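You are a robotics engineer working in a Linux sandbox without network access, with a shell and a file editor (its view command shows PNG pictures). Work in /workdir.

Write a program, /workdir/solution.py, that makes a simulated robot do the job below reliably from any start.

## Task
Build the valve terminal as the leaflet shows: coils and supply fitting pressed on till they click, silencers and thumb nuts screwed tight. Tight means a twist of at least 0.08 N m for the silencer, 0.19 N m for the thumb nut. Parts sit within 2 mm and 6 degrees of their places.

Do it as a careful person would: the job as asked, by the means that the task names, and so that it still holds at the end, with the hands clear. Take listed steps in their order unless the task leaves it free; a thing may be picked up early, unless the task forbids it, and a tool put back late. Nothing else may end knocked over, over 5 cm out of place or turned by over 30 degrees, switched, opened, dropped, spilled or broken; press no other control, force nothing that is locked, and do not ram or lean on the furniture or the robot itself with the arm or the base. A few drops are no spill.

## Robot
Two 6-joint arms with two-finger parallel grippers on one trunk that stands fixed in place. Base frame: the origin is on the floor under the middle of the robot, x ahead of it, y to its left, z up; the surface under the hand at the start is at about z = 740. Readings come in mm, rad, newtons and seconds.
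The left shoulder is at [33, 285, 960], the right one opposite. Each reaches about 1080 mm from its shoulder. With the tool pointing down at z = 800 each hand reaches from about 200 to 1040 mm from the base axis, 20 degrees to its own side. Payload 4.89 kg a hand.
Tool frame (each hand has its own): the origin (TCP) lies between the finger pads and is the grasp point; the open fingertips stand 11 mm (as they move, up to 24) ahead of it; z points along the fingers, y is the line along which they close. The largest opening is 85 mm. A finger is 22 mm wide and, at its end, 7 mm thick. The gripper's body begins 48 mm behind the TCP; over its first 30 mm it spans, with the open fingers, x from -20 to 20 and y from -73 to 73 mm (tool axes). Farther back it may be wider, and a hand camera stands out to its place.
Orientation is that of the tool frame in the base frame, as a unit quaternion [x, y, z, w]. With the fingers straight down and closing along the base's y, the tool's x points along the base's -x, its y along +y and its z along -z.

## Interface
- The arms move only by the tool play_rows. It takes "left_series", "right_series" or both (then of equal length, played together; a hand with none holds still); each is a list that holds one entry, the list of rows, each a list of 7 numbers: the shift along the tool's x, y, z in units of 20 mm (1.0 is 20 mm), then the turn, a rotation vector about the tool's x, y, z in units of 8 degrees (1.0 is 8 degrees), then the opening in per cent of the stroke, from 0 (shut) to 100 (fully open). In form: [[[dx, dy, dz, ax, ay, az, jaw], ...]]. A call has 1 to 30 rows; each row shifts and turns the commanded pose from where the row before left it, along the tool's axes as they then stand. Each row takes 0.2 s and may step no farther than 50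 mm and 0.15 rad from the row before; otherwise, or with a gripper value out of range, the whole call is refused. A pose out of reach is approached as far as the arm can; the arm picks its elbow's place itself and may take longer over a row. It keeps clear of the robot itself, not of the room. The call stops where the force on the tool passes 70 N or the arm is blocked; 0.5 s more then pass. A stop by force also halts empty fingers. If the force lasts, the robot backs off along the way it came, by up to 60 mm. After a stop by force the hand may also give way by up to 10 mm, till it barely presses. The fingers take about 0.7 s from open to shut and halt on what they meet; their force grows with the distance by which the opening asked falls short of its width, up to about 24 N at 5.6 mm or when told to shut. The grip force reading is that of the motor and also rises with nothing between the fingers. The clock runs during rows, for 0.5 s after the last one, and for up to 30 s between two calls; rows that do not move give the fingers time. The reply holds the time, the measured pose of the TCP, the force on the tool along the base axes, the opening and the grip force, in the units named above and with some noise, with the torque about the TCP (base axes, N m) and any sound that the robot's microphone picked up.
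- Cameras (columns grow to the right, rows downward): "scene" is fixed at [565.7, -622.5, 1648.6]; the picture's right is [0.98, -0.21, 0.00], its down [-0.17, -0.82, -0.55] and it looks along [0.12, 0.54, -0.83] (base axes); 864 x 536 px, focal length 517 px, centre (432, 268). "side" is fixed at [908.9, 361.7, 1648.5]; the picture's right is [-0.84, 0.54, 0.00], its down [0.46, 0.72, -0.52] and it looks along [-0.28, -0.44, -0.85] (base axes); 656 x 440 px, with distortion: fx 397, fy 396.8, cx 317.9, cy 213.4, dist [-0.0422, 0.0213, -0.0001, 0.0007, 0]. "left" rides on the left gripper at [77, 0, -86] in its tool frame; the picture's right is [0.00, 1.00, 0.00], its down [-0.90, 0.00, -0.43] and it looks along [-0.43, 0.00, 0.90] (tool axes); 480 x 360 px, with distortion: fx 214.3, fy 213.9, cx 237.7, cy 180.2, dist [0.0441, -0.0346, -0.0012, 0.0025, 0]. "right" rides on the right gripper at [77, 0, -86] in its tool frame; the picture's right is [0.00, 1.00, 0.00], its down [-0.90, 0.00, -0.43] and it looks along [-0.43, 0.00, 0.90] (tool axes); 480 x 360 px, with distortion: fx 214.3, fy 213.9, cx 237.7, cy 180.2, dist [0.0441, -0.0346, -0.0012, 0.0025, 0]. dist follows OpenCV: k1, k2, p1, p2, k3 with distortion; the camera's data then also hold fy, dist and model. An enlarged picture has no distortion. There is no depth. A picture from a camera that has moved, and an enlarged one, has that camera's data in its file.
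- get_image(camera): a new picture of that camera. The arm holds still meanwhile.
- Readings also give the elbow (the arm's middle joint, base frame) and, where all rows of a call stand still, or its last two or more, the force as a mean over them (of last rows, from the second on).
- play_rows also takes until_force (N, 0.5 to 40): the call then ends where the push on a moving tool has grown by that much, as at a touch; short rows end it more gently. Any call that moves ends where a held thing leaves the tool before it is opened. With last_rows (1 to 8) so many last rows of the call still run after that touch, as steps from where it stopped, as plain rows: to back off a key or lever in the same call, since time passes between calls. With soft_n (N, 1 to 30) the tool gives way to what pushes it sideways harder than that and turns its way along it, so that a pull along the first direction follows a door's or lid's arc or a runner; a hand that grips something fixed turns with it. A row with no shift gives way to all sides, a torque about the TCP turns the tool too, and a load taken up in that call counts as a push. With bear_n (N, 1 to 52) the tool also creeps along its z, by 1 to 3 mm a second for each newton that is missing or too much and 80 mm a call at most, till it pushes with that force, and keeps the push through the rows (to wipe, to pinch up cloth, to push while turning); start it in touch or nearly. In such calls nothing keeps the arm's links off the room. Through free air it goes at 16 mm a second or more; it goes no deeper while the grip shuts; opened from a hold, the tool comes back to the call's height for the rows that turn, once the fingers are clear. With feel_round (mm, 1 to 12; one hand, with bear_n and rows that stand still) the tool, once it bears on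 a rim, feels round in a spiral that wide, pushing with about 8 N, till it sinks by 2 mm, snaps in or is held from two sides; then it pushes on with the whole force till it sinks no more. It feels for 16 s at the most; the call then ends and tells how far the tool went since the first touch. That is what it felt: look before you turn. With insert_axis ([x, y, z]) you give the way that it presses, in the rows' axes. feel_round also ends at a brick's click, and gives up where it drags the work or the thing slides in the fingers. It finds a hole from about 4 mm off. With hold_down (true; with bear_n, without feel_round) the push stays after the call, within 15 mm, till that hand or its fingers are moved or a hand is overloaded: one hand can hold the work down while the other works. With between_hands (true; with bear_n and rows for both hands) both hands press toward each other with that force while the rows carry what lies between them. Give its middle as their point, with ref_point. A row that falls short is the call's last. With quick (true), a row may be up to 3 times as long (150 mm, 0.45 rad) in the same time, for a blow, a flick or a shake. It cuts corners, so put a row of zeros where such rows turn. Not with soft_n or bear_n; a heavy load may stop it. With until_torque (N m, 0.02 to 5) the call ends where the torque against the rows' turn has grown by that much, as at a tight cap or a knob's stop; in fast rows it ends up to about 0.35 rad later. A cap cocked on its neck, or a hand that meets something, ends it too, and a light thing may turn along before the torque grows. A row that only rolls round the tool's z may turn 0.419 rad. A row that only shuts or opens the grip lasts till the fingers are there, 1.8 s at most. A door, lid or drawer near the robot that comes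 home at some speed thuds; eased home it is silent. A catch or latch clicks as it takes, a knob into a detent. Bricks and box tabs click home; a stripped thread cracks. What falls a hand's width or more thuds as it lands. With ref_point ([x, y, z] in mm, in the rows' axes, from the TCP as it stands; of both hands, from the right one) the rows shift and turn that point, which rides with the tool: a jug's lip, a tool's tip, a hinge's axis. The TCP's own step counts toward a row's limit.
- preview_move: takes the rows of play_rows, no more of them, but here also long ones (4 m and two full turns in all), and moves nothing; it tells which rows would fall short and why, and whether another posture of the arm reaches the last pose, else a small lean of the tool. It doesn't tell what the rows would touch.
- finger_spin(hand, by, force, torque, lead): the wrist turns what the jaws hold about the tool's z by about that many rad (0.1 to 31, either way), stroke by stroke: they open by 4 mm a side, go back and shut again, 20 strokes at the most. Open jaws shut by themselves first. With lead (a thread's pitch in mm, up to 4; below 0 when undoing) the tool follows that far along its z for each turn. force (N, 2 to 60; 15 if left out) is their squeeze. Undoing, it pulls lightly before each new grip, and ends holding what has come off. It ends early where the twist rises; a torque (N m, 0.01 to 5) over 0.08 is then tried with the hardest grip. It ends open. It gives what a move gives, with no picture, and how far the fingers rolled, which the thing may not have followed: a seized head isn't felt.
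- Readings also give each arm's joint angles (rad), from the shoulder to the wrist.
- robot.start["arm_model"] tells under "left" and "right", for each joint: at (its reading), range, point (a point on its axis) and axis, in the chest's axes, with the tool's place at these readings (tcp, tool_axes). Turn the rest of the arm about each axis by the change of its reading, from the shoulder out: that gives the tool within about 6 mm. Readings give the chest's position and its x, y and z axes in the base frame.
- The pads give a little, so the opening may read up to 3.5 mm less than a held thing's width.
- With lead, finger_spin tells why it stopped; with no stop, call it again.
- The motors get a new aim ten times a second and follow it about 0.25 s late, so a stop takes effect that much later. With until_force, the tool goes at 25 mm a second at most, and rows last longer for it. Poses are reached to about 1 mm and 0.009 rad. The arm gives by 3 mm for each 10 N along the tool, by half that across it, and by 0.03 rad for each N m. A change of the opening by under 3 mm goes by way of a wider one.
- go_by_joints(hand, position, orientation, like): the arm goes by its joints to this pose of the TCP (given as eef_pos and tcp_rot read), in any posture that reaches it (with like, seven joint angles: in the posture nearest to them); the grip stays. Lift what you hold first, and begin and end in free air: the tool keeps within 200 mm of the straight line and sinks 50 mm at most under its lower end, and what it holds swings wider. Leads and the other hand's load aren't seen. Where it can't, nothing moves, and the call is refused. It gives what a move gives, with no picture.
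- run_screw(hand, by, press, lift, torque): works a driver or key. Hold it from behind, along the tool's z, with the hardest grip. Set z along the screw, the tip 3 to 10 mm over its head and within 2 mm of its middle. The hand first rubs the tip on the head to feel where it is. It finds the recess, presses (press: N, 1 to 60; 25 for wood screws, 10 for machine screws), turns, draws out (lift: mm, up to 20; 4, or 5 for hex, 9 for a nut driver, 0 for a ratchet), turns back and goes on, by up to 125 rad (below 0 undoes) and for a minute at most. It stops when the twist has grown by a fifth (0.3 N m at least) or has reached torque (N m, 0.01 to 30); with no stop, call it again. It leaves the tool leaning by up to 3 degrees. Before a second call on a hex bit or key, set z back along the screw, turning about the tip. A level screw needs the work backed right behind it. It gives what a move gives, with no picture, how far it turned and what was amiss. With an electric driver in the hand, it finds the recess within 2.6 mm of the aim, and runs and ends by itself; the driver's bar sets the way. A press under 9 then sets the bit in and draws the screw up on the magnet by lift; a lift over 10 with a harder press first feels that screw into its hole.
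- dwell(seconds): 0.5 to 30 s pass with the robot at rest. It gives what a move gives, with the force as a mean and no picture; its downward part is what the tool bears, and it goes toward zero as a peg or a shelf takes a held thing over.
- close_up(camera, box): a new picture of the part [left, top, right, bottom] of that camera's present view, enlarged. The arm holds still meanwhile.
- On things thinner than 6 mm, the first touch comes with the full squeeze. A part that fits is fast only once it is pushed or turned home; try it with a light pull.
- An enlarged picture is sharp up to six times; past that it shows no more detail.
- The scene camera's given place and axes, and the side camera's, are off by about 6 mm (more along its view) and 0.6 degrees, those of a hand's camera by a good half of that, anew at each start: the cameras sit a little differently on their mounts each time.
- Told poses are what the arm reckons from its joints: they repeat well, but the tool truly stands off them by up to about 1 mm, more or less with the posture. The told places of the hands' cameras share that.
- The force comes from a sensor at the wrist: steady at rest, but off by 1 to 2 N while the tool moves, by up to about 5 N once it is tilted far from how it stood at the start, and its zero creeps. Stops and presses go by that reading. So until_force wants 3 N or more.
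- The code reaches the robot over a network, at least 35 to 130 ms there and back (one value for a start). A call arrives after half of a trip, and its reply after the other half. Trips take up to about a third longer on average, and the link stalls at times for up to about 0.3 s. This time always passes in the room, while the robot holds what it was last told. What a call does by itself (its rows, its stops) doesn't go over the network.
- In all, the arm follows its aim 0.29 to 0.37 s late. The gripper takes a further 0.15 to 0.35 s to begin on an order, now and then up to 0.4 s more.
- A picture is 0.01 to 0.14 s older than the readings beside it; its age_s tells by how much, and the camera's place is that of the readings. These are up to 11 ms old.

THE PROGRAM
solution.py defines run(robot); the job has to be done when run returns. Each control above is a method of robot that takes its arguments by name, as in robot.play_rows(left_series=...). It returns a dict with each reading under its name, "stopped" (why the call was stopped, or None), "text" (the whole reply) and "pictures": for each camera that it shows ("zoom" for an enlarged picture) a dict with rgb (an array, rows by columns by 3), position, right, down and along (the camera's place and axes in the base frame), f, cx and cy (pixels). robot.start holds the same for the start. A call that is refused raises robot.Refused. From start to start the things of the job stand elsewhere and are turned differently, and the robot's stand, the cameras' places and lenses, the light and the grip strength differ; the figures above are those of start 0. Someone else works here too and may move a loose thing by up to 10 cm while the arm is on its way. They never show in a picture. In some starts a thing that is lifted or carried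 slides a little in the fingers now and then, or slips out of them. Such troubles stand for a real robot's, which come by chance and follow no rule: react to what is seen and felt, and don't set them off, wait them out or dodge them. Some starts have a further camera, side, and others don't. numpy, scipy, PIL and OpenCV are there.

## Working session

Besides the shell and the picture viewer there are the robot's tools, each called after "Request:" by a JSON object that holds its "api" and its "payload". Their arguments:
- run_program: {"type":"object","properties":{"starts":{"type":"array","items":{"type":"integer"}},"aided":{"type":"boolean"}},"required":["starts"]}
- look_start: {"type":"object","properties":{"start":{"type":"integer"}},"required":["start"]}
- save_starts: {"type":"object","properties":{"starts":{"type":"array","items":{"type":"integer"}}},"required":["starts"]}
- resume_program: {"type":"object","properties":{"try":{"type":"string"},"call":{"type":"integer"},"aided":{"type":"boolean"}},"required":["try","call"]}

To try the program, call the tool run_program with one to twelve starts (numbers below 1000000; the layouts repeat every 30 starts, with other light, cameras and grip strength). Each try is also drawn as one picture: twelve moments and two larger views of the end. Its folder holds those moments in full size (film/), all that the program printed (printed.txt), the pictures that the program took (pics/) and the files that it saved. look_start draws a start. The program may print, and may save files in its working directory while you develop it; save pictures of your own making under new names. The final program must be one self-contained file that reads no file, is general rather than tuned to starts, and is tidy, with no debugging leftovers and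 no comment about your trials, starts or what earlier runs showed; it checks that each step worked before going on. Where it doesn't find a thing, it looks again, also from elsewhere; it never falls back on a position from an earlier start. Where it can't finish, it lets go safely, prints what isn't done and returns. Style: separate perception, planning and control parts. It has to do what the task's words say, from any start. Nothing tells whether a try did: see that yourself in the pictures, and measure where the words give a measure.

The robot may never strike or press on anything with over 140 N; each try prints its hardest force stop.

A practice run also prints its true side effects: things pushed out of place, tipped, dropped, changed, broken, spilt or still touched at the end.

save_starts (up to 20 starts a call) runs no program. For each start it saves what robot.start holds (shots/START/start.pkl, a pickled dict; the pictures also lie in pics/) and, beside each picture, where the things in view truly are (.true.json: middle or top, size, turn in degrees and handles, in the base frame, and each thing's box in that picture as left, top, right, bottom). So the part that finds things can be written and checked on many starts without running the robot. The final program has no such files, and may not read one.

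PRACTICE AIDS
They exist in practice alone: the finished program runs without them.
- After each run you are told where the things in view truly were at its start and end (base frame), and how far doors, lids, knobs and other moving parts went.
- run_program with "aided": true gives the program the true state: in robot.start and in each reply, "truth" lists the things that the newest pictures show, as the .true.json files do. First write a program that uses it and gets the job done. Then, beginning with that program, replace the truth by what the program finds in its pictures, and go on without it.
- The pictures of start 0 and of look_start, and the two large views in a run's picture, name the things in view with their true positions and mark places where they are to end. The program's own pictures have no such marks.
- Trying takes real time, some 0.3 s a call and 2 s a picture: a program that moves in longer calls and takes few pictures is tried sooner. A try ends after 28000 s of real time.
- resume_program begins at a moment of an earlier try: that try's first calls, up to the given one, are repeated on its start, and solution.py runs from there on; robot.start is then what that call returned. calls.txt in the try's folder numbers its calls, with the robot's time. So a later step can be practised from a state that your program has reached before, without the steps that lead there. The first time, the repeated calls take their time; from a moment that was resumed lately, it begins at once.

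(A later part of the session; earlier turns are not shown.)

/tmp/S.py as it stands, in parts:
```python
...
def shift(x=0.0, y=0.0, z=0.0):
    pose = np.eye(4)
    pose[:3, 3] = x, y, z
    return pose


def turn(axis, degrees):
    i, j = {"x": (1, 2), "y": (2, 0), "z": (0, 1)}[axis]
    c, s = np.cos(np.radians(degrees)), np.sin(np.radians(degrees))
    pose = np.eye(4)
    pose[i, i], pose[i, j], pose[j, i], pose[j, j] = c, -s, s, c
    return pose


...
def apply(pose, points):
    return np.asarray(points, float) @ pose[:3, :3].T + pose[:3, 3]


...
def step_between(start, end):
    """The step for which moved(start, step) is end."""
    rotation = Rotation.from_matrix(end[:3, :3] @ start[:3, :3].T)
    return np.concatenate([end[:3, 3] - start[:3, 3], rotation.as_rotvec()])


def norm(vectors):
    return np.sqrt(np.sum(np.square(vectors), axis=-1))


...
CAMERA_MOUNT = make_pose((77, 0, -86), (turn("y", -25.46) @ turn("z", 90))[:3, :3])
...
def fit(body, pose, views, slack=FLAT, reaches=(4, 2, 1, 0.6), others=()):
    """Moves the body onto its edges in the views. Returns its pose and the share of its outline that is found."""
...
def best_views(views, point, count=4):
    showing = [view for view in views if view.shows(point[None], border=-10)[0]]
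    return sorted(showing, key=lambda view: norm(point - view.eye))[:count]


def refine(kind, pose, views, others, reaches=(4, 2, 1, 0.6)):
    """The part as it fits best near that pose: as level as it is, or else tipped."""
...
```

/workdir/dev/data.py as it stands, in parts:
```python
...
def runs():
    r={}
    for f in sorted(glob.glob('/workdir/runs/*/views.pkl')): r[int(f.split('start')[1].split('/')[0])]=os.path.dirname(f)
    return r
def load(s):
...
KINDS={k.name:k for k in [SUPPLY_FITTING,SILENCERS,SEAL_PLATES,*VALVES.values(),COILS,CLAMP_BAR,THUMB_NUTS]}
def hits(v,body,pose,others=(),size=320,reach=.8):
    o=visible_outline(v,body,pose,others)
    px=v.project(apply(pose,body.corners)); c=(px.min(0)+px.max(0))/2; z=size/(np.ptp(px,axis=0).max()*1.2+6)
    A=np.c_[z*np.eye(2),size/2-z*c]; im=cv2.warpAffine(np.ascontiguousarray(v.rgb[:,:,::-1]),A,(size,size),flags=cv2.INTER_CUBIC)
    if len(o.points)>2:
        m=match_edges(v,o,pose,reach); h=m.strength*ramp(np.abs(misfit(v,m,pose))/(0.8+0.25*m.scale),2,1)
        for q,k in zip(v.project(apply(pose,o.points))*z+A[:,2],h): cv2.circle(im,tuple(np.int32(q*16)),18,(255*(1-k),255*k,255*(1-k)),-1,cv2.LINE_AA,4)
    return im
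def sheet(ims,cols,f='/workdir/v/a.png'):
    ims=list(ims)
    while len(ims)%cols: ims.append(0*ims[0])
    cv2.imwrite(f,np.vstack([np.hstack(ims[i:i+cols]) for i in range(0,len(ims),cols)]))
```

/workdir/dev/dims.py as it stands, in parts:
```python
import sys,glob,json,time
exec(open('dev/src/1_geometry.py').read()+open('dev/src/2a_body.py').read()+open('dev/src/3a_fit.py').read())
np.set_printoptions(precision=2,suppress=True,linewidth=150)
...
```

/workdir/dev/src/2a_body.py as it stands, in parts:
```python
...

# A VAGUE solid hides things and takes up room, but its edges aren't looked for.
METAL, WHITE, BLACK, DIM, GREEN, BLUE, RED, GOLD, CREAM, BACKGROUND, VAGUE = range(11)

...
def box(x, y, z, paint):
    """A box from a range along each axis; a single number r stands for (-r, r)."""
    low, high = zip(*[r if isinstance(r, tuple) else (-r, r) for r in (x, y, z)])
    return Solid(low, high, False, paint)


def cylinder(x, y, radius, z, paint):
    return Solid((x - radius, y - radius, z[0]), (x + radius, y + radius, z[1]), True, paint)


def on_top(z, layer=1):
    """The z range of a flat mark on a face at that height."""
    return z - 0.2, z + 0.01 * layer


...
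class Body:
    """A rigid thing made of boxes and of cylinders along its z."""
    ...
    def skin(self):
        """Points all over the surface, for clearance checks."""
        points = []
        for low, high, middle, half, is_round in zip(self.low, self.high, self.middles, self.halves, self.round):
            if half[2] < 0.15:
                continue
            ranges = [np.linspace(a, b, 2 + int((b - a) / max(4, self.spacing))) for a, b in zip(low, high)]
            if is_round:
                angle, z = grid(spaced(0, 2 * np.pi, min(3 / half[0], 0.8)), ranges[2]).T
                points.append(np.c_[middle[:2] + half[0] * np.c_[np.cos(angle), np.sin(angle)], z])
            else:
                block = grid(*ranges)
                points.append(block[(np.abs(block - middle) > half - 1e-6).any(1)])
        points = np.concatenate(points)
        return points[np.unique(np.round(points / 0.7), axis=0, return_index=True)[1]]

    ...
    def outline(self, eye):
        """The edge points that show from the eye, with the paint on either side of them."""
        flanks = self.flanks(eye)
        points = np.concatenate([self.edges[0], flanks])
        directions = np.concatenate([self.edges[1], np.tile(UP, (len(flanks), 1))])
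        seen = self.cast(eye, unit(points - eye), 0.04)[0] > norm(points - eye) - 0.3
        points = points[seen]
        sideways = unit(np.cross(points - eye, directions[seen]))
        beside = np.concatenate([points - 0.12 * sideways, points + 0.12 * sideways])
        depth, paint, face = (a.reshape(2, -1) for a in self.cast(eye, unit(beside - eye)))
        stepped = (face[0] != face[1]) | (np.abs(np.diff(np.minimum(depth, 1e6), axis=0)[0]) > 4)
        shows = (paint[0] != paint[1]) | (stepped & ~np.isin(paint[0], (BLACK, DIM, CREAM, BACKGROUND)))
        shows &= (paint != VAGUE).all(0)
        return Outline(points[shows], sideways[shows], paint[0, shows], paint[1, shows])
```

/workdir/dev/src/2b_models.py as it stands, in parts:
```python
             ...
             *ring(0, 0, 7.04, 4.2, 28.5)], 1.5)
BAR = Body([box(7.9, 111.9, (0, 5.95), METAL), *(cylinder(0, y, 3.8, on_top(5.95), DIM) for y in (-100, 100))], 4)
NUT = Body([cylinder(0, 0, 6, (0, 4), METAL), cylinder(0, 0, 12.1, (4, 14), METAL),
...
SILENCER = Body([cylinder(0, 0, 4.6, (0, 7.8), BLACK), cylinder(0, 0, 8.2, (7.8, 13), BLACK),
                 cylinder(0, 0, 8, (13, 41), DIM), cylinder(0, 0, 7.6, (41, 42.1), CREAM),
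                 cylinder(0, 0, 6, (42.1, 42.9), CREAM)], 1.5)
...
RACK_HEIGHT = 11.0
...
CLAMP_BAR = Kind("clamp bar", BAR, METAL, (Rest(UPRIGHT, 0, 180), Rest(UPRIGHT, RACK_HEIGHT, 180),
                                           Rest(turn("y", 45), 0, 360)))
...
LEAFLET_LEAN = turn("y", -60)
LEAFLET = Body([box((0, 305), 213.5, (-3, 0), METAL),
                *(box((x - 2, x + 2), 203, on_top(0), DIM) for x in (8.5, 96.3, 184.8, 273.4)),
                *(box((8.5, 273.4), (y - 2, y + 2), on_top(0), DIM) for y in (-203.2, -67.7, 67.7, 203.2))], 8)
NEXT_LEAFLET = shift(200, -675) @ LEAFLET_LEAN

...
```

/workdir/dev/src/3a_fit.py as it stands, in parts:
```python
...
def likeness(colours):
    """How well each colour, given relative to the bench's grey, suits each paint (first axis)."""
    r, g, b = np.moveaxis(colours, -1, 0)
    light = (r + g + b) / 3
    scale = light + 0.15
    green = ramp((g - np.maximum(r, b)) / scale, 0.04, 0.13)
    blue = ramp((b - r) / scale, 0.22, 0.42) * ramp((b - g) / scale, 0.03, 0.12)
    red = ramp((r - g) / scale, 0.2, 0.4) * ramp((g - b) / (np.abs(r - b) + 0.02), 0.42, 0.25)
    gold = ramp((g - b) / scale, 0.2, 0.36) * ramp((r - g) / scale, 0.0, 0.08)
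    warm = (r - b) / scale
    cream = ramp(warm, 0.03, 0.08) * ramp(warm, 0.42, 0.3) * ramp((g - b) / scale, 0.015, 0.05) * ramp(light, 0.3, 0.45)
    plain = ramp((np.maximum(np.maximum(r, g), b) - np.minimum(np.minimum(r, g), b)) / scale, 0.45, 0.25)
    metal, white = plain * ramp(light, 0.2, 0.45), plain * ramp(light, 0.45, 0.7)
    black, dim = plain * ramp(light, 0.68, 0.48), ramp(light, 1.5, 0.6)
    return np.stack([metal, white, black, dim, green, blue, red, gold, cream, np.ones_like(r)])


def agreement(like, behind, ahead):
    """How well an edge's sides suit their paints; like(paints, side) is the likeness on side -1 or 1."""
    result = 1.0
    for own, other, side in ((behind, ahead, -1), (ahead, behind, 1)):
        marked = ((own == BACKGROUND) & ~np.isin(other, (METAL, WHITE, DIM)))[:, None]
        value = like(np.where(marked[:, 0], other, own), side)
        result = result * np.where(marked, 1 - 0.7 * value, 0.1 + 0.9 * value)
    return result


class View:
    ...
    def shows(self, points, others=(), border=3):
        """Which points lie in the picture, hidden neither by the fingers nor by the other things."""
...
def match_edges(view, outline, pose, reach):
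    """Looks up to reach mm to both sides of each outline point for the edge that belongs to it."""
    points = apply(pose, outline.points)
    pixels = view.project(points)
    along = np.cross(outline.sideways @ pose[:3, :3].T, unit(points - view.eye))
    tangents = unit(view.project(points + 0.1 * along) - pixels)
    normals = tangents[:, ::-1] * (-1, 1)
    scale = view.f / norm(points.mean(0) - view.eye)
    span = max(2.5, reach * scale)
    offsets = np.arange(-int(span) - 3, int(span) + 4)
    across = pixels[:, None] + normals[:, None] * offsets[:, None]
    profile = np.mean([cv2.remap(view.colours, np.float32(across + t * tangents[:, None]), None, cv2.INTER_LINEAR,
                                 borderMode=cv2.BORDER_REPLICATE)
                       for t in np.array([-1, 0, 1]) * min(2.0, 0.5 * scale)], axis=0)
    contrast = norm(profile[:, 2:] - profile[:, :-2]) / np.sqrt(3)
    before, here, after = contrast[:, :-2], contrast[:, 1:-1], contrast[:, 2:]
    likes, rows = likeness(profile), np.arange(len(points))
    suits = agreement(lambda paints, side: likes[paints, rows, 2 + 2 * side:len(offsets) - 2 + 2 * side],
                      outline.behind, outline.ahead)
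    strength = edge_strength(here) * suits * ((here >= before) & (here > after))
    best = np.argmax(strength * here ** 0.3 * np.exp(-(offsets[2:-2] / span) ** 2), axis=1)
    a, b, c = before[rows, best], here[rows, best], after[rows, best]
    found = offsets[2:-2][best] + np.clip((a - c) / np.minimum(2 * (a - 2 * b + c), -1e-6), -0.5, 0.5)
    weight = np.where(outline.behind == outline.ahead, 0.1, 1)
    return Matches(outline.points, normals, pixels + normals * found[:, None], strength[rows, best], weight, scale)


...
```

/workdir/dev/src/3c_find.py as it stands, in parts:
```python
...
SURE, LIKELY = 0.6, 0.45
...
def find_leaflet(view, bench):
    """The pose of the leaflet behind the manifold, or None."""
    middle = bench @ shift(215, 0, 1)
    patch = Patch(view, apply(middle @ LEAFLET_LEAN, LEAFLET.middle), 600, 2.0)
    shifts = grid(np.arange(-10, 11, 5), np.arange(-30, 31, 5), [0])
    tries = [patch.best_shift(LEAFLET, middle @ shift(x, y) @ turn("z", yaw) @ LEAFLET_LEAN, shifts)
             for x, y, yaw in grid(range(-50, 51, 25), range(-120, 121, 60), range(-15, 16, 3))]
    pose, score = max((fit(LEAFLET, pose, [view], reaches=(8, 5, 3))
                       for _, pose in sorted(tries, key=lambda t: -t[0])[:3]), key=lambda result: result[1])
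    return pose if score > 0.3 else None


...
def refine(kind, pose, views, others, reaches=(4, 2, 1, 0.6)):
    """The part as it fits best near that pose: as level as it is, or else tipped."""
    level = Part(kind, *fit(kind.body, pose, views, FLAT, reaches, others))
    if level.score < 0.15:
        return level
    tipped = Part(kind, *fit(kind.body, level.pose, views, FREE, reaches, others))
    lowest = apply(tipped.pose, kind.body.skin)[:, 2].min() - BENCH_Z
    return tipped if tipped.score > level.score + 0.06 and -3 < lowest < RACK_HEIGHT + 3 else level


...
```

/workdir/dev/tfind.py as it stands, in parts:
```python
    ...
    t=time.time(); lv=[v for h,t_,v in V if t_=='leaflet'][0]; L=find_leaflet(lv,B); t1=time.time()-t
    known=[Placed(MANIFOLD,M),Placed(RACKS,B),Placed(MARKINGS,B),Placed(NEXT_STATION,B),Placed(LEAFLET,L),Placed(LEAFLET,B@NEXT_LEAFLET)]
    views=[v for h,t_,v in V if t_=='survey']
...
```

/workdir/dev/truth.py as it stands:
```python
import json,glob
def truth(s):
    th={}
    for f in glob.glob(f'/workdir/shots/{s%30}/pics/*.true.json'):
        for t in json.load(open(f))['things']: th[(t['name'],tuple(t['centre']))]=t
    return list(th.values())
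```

View /workdir/v/a.png

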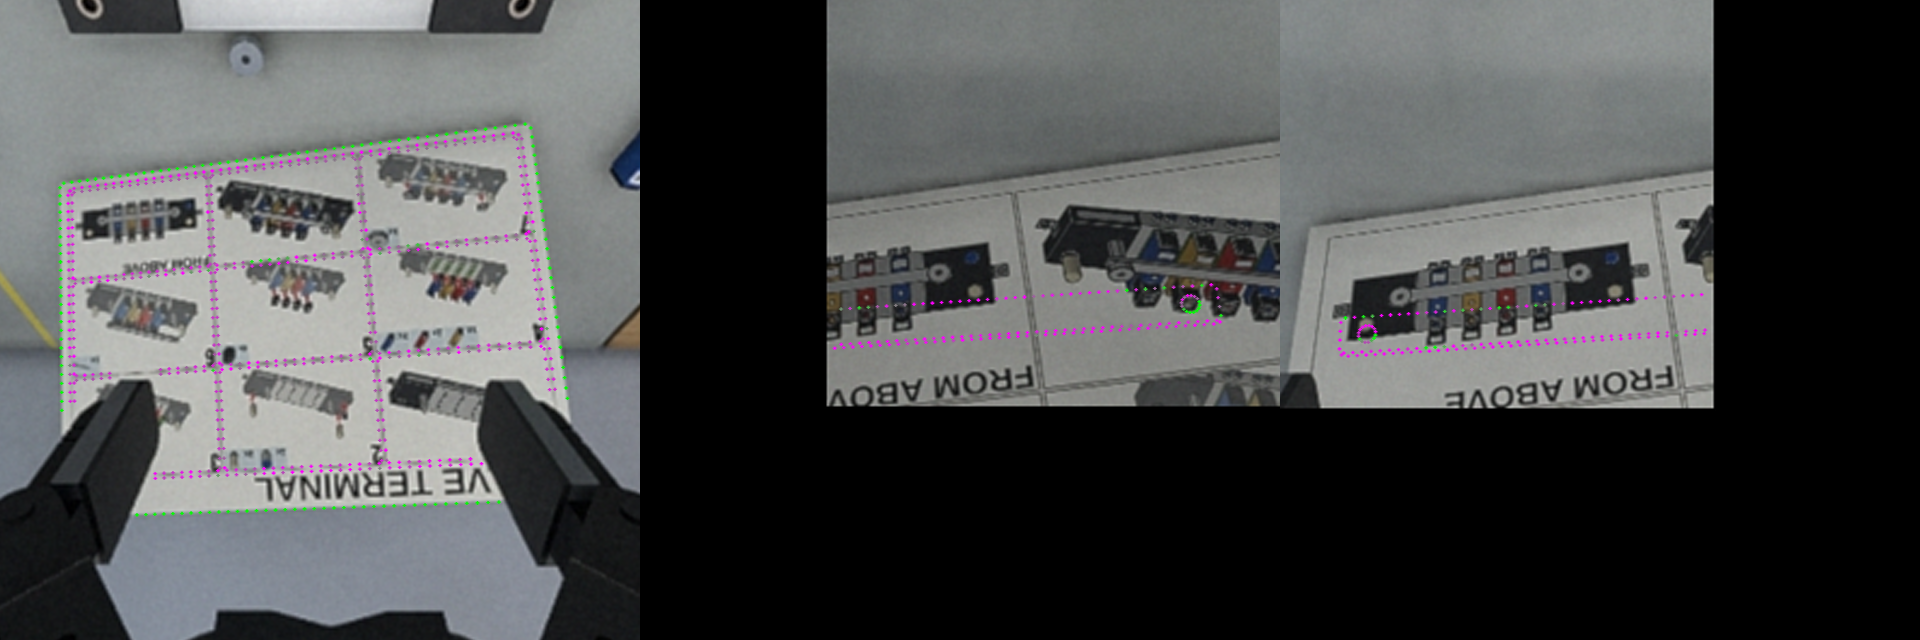

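```bash
cd /workdir/dev; python - <<'E'
s=open('src/2b_models.py').read()
a=s.index('LEAFLET = Body'); b=s.index('NEXT_LEAFLET')
s=s[:a]+'''LEAFLET = Body([box((0, 305), 213.5, (-2, 0), WHITE),
                *(box((30, 58), y, on_top(0), BLACK) for y in ((-191, -165), (-106.5, -80)))], 8)
LEAFLET_FOOT = Body([box((0, 195), 213.5, (-1, 0), VAGUE)])
'''+s[b:]
open('src/2b_models.py','w').write(s)
s=open('src/3c_find.py').read()
s=s.replace("return pose if score > 0.3 else None","return pose if score > LIKELY else None")
s=s.replace('''    return tipped if tipped.score > level.score + 0.06 and -3 < lowest < RACK_HEIGHT + 3 else level
''','''    part = tipped if tipped.score > level.score + 0.06 and -3 < lowest < RACK_HEIGHT + 3 else level
    seen = sum(view.shows(apply(part.pose, kind.body.skin[::5]), others).mean() for view in views)
    part.score *= min(1.0, seen / 0.6)
    return part
''')
open('src/3c_find.py','w').write(s)
s=open('src/2b_models.py').read()
s=s.replace("cylinder(0, 0, 8, (13, 41), DIM)","cylinder(0, 0, 8, (13, 41), SHADED)").replace("CREAM, BACKGROUND, VAGUE = range(11)","CREAM, SHADED, BACKGROUND, VAGUE = range(12)")
open('src/2b_models.py','w').write(s)
s=open('src/2a_body.py').read()
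s=s.replace("CREAM, BACKGROUND, VAGUE = range(11)","CREAM, SHADED, BACKGROUND, VAGUE = range(12)").replace("(BLACK, DIM, CREAM, BACKGROUND)","(BLACK, DIM, CREAM, SHADED, BACKGROUND)")
s=s.replace("# A VAGUE solid hides","# A SHADED solid may look just like the bench. A VAGUE one hides").replace("things and takes up room, but its edges aren't looked for.","things and takes up room,\n# but its edges aren't looked for.")
open('src/2a_body.py','w').write(s)
s=open('src/3a_fit.py').read()
s=s.replace("gold, cream, np.ones_like(r)]","gold, cream, metal, np.ones_like(r)]").replace("(METAL, WHITE, DIM)","(METAL, WHITE, DIM, SHADED)")
s=s.replace("    weight = np.where(outline.behind == outline.ahead, 0.1, 1)\n","    faint = (outline.behind == outline.ahead) | (np.minimum(outline.behind, outline.ahead) == SHADED)\n    weight = np.where(faint, 0.1, 1)\n")
open('src/3a_fit.py','w').write(s)
E
sed -i 's/Placed(LEAFLET,L),/Placed(LEAFLET,L),Placed(LEAFLET_FOOT,L@inverse(LEAFLET_LEAN)),Placed(LEAFLET_FOOT,B@NEXT_LEAFLET@inverse(LEAFLET_LEAN)),/' tfind.py
export OMP_NUM_THREADS=1 OPENBLAS_NUM_THREADS=1; (timeout 500 python -u tfind.py 14 7 33 52 53 56 57 > /tmp/a.txt 2>&1 & sleep 1; timeout 500 python -u tfind.py 40 41 42 43 47 48 > /tmp/b.txt 2>&1; wait); cat /tmp/a.txt /tmp/b.txt
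```

```text
14 leaflet [199.  85.   1.] -0.9 0.97 0.4s; parts 18 8s seeds 20 min score 0.63
7 leaflet [157. -22.   0.] 8.2 0.95 0.4s; parts 18 85s seeds 170 min score 0.55
   MISS clamp bar [542.0, -135.0, 743.0] 0 251.4
    thumb nut [ 693. -150.  746.] tilt 5 score 0.73
    supply fitting [ 480. -218.  746.] tilt 90 score 0.60
    clamp bar [767. -24. 746.] tilt 16 score 0.62
    silencer [ 427. -296.  761.] tilt 0 score 0.60
    silencer [ 517. -274.  761.] tilt 0 score 0.59
    thumb nut [ 573. -323.  746.] tilt 0 score 0.59
    gold valve [418. -84. 760.] tilt 0 score 0.55
33 leaflet [205.  68.  -0.] 7.8 0.95 0.4s; parts 18 10s seeds 20 min score 0.66
    clamp bar [ 637. -103.  753.] tilt 9 score 0.92
52 leaflet [207. -70.  -0.] 5.2 0.96 0.4s; parts 18 16s seeds 111 min score 0.55
    supply fitting [ 625. -456.  753.] tilt 0 score 0.55
53 leaflet [212.  47.  -0.] -7.8 0.97 0.4s; parts 18 12s seeds 45 min score 0.60
56 leaflet [205. -83.  -0.] 7.1 0.96 0.5s; parts 18 27s seeds 38 min score 0.54
    supply fitting [742. -34. 746.] tilt 91 score 0.61
    red valve [1005.  304.  761.] tilt 0 score 0.58
    blue valve [956. 192. 762.] tilt 0 score 0.54
57 leaflet [216.  56.   0.] 0.8 0.96 0.4s; parts 18 7s seeds 19 min score 0.73
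40 leaflet [172.   2.  -0.] 4.7 0.95 0.4s; parts 18 14s seeds 102 min score 0.56
    clamp bar [505. -65. 749.] tilt 6 score 0.93
    gold valve [624. 142. 760.] tilt 0 score 0.56
41 leaflet [196. -74.   0.] -4.0 0.95 0.3s; parts 18 18s seeds 51 min score 0.60
    gold valve [581. 140. 760.] tilt 0 score 0.60
42 leaflet [203.  21.   1.] -5.1 0.93 0.4s; parts 18 33s seeds 153 min score 0.52
   MISS clamp bar [661.0, 34.0, 750.0] 3 7.8
    gold valve [768. 200. 760.] tilt 0 score 0.59
    blue valve [917.  95. 761.] tilt 0 score 0.52
43 leaflet [199.  -9.   1.] -0.6 0.96 0.4s; parts 18 17s seeds 72 min score 0.57
    gold valve [830. 232. 761.] tilt 1 score 0.57
47 leaflet [195.  -5.   1.] 1.6 0.97 0.4s; parts 18 8s seeds 18 min score 0.71
48 leaflet [174.  55.  -0.] -4.2 0.95 0.4s; parts 18 21s seeds 183 min score 0.48
    clamp bar [570. -82. 747.] tilt 54 score 0.62
    silencer [ 645. -175.  747.] tilt 90 score 0.48
```

```bash
cd /workdir/dev; sed -i 's/for y in (-100, 100))\], 4)/for y in (-100, 100))], 8)/' src/2b_models.py; sed -i 's|2 + int((b - a) / max(4, self.spacing))|2 + int((b - a) / 4)|' src/2a_body.py; cat > /tmp/o.py <<'E'
import sys; sys.path.insert(0,'/workdir/dev')
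from data import *
ims=[]
for s,n in ((7,'clamp bar'),(42,'clamp bar'),(48,'clamp bar'),(48,'silencer'),(7,'supply fitting')):
  V,M=load(s); L,F=pickle.load(open(runs()[s]+'/found.pkl','rb')); views=[v for h,t,v in V if t=='survey']
  p=sorted([(sc,p) for k,p,sc in F if k==n],key=lambda a:a[0])[0][1]
  if s==7 and n=='clamp bar':
      T=[t for t in truth(7) if t['name']==n][0]; p=shift(*T['centre'][:2],740)@turn('z',T['yaw']+90); r=refine(CLAMP_BAR,p,best_views(views,p[:3,3]),[]); print(r.score); p=r.pose
  for v in best_views(views,p[:3,3])[:2]: ims.append(hits(v,KINDS[n].body,p,size=380))
sheet(ims,5)
E
python /tmp/o.py
```

```text
0.6403429296135026
```

View /workdir/v/a.png

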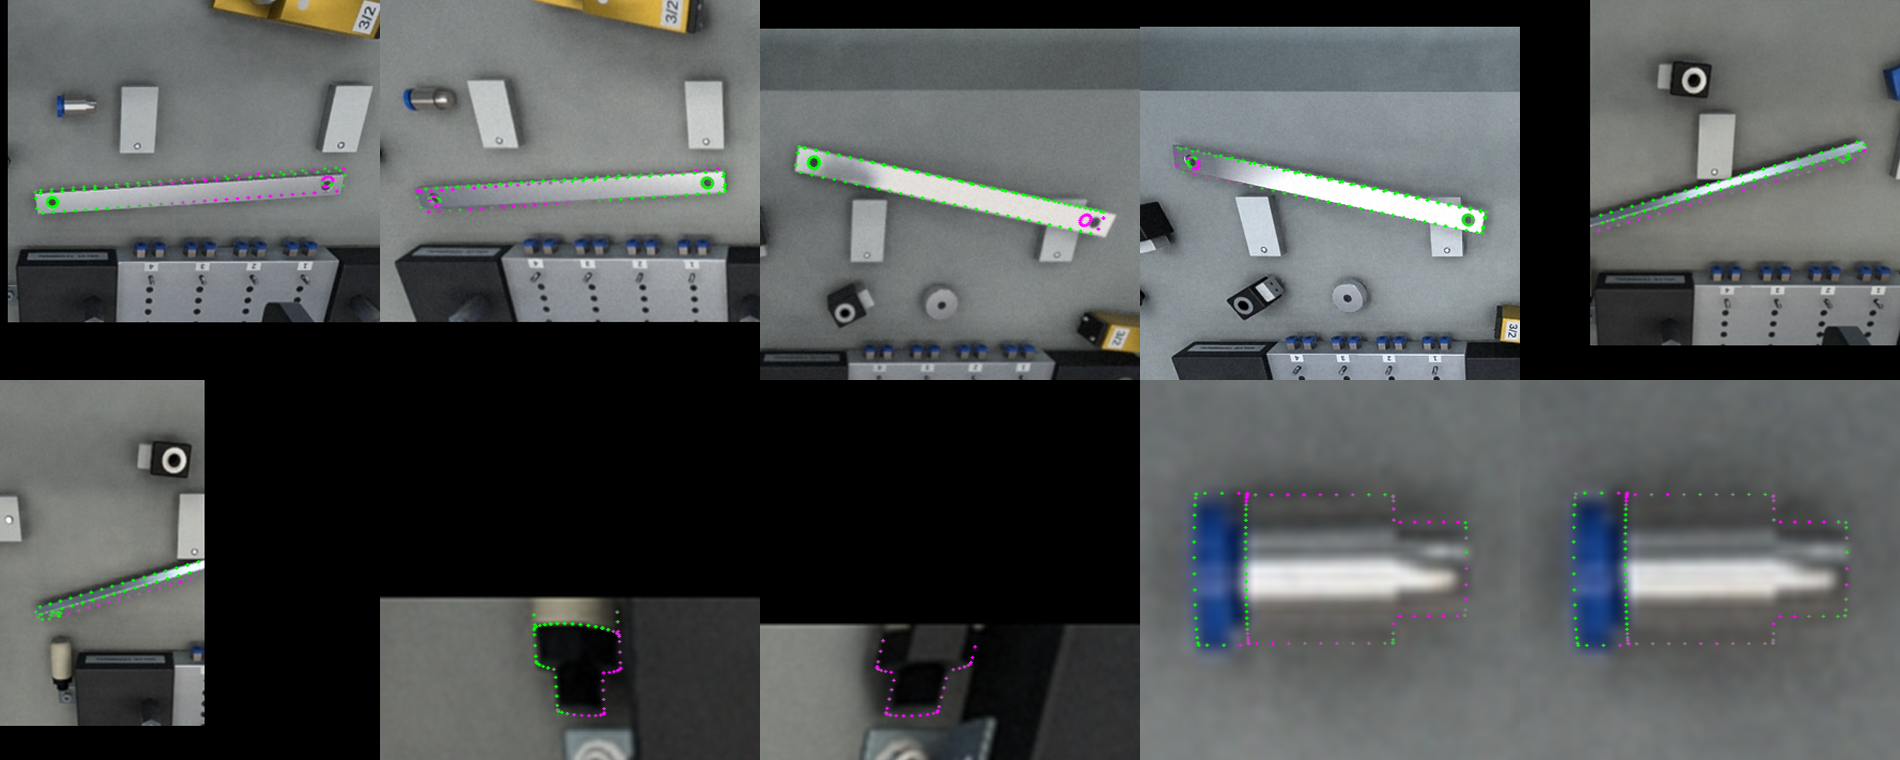

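```bash
cd /workdir/dev; cat > /tmp/o.py <<'E'
import sys; sys.path.insert(0,'/workdir/dev')
from data import *
for s in runs():
  V,M=load(s); L,F=pickle.load(open(runs()[s]+'/found.pkl','rb'))
  for hand in ('left','right'):
    views=[v for h,t,v in V if t=='survey' and h==hand]; E=[]
    for n,p,sc in F:
        if n in('coil','thumb nut') or (n=='seal plate' and p[2,3]<741):
            b=KINDS[n].body; c=min((norm(apply(p,b.middle)-T['centre']),T['centre']) for T in truth(s))
            if c[0]>5: continue
            p=p.copy(); p[2,3]=740
            for v in views:
                if v.shows(apply(p,b.corners)).all():
                    q,_=fit(b,p,[v]); E.append((apply(q,b.middle)-c[1])[:2])
    E=np.array(E); print(s,hand,M[hand][:3,3],step_between(CAMERA_MOUNT,views[0].camera.mount)*[1,1,1,57.3,57.3,57.3],len(E),E.mean(0),E.std(0),np.abs(E).max().round(1))
E
python /tmp/o.py; grep -v '^ ' ../runs/007_start7/printed.txt | head
```

```text
14 left [822.07  -4.55 763.11] [ 0.32  0.57  5.78 -0.21 -0.16 -0.23] 4 [-0.8  0.8] [0.46 0.37] 1.6
14 right [822.34  -4.48 764.24] [-3.07  0.47  4.56  0.12 -0.05  0.02] 10 [0.13 0.35] [0.19 0.42] 0.9
7 left [ 621.37 -106.21  763.19] [-0.84 -0.26  2.78  0.32  0.24  0.08] 5 [-1.12 -1.38] [0.18 0.33] 1.7
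7 right [ 623.23 -106.5   763.57] [-4.04 -3.23 -2.01  0.27  0.12  0.15] 13 [ 1.19 -2.31] [0.59 0.38] 3.0
33 left [ 772.54 -105.01  763.59] [-4.67  3.34  0.9  -0.17 -0.05  0.25] 11 [0.21 0.21] [0.28 0.39] 0.7
33 right [ 773.05 -104.45  762.98] [ 1.96  1.75 -5.99  0.2  -0.04  0.21] 12 [0.55 0.09] [0.54 0.45] 1.3
40 left [671.85 -55.74 763.68] [ 0.8  -3.87  3.09  0.19  0.3  -0.07] 4 [-0.82 -0.46] [0.31 0.15] 1.3
40 right [671.85 -55.59 763.53] [ 1.59  0.62 -1.25 -0.09  0.39  0.09] 12 [-0.45 -0.77] [0.51 0.47] 1.5
41 left [672.1   95.26 763.79] [-1.55 -0.75  1.92  0.03  0.07  0.13] 8 [ 0.05 -0.3 ] [0.28 0.45] 1.1
41 right [672.07  95.39 763.34] [-1.45 -0.46 -1.8  -0.08 -0.04  0.08] 11 [-0.06  0.23] [0.37 0.29] 0.7
42 left [822.24  44.69 763.54] [-2.91  0.21  0.17  0.26 -0.04  0.18] 7 [-0.36 -0.4 ] [0.19 0.38] 1.1
42 right [823.43  44.13 763.87] [3.2  1.28 0.66 0.06 0.3  0.22] 12 [ 0.94 -1.15] [0.56 0.42] 1.7
43 left [771.36  -6.75 763.77] [ 0.35 -3.46 -3.99  0.26  0.56  0.22] 9 [-0.74 -1.98] [0.55 0.63] 3.2
43 right [771.88  -6.56 764.34] [-2.72  1.76 -1.92  0.31 -0.17  0.4 ] 11 [-0.05 -1.73] [0.31 0.45] 2.4
47 left [771.61  93.64 763.73] [ 1.51  0.6  -4.47 -0.29 -0.35 -0.01] 6 [-0.27 -1.45] [0.31 0.44] 2.0
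47 right [771.54  94.   764.17] [-1.76 -2.25  4.86 -0.33 -0.1  -0.38] 13 [-0.5  -0.51] [0.4  0.45] 1.3
48 left [670.96  -4.65 762.64] [-1.2  -0.78  0.17  0.28  0.08  0.06] 6 [-1.83 -0.23] [0.49 0.8 ] 2.3
48 right [670.98  -5.01 763.2 ] [-2.64 -0.78 -1.97 -0.2  -0.11 -0.09] 17 [-1.37 -0.31] [0.46 0.37] 2.0
52 left [722.39 -55.67 763.27] [-1.36 -0.17 -1.79 -0.46  0.48  0.24] 4 [-0.77 -0.94] [0.38 0.49] 1.4
52 right [722.5  -56.38 763.57] [-0.9   0.21 -0.33  0.05  0.35  0.18] 11 [ 0.07 -1.2 ] [0.33 0.29] 1.9
53 left [821.89  94.06 763.44] [-1.93 -1.02  5.73 -0.05  0.03  0.48] 7 [-0.5  -1.32] [0.58 0.24] 1.8
53 right [822.79  95.41 763.49] [ 0.39 -0.92 -3.48  0.3  -0.13 -0.21] 11 [0.65 0.27] [0.44 0.32] 1.3
56 left [822.58  44.62 764.7 ] [-5.4  -2.45  4.8  -0.15 -0.19 -0.13] 5 [ 0.75 -1.23] [0.24 0.91] 2.6
56 right [821.52  46.56 763.31] [ 0.74  3.41 -4.23  0.19  0.06 -0.42] 11 [-0.6   1.57] [0.64 0.31] 2.0
57 left [822.81  -5.12 764.02] [ 1.1   0.91 -2.35 -0.01  0.19  0.14] 7 [ 0.76 -0.23] [0.24 0.5 ] 1.1
57 right [823.15  -4.66 763.54] [-2.6  -0.13  6.85  0.18  0.37  0.37] 10 [0.87 0.41] [0.28 0.28] 1.4
[ 620.52425365 -101.90452171  761.26119752] 124.34333038330078 [0.98262095 1.0136229  1.002857  ]
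(array([[ 9.99998326e-01,  1.82978705e-03,  0.00000000e+00,
[ 621.44014908 -104.04648009  765.73323573] 122.34333038330078 [0.9936312  1.0156726  0.99099183]
(array([[ 9.99999472e-01,  1.02795837e-03,  0.00000000e+00,
```

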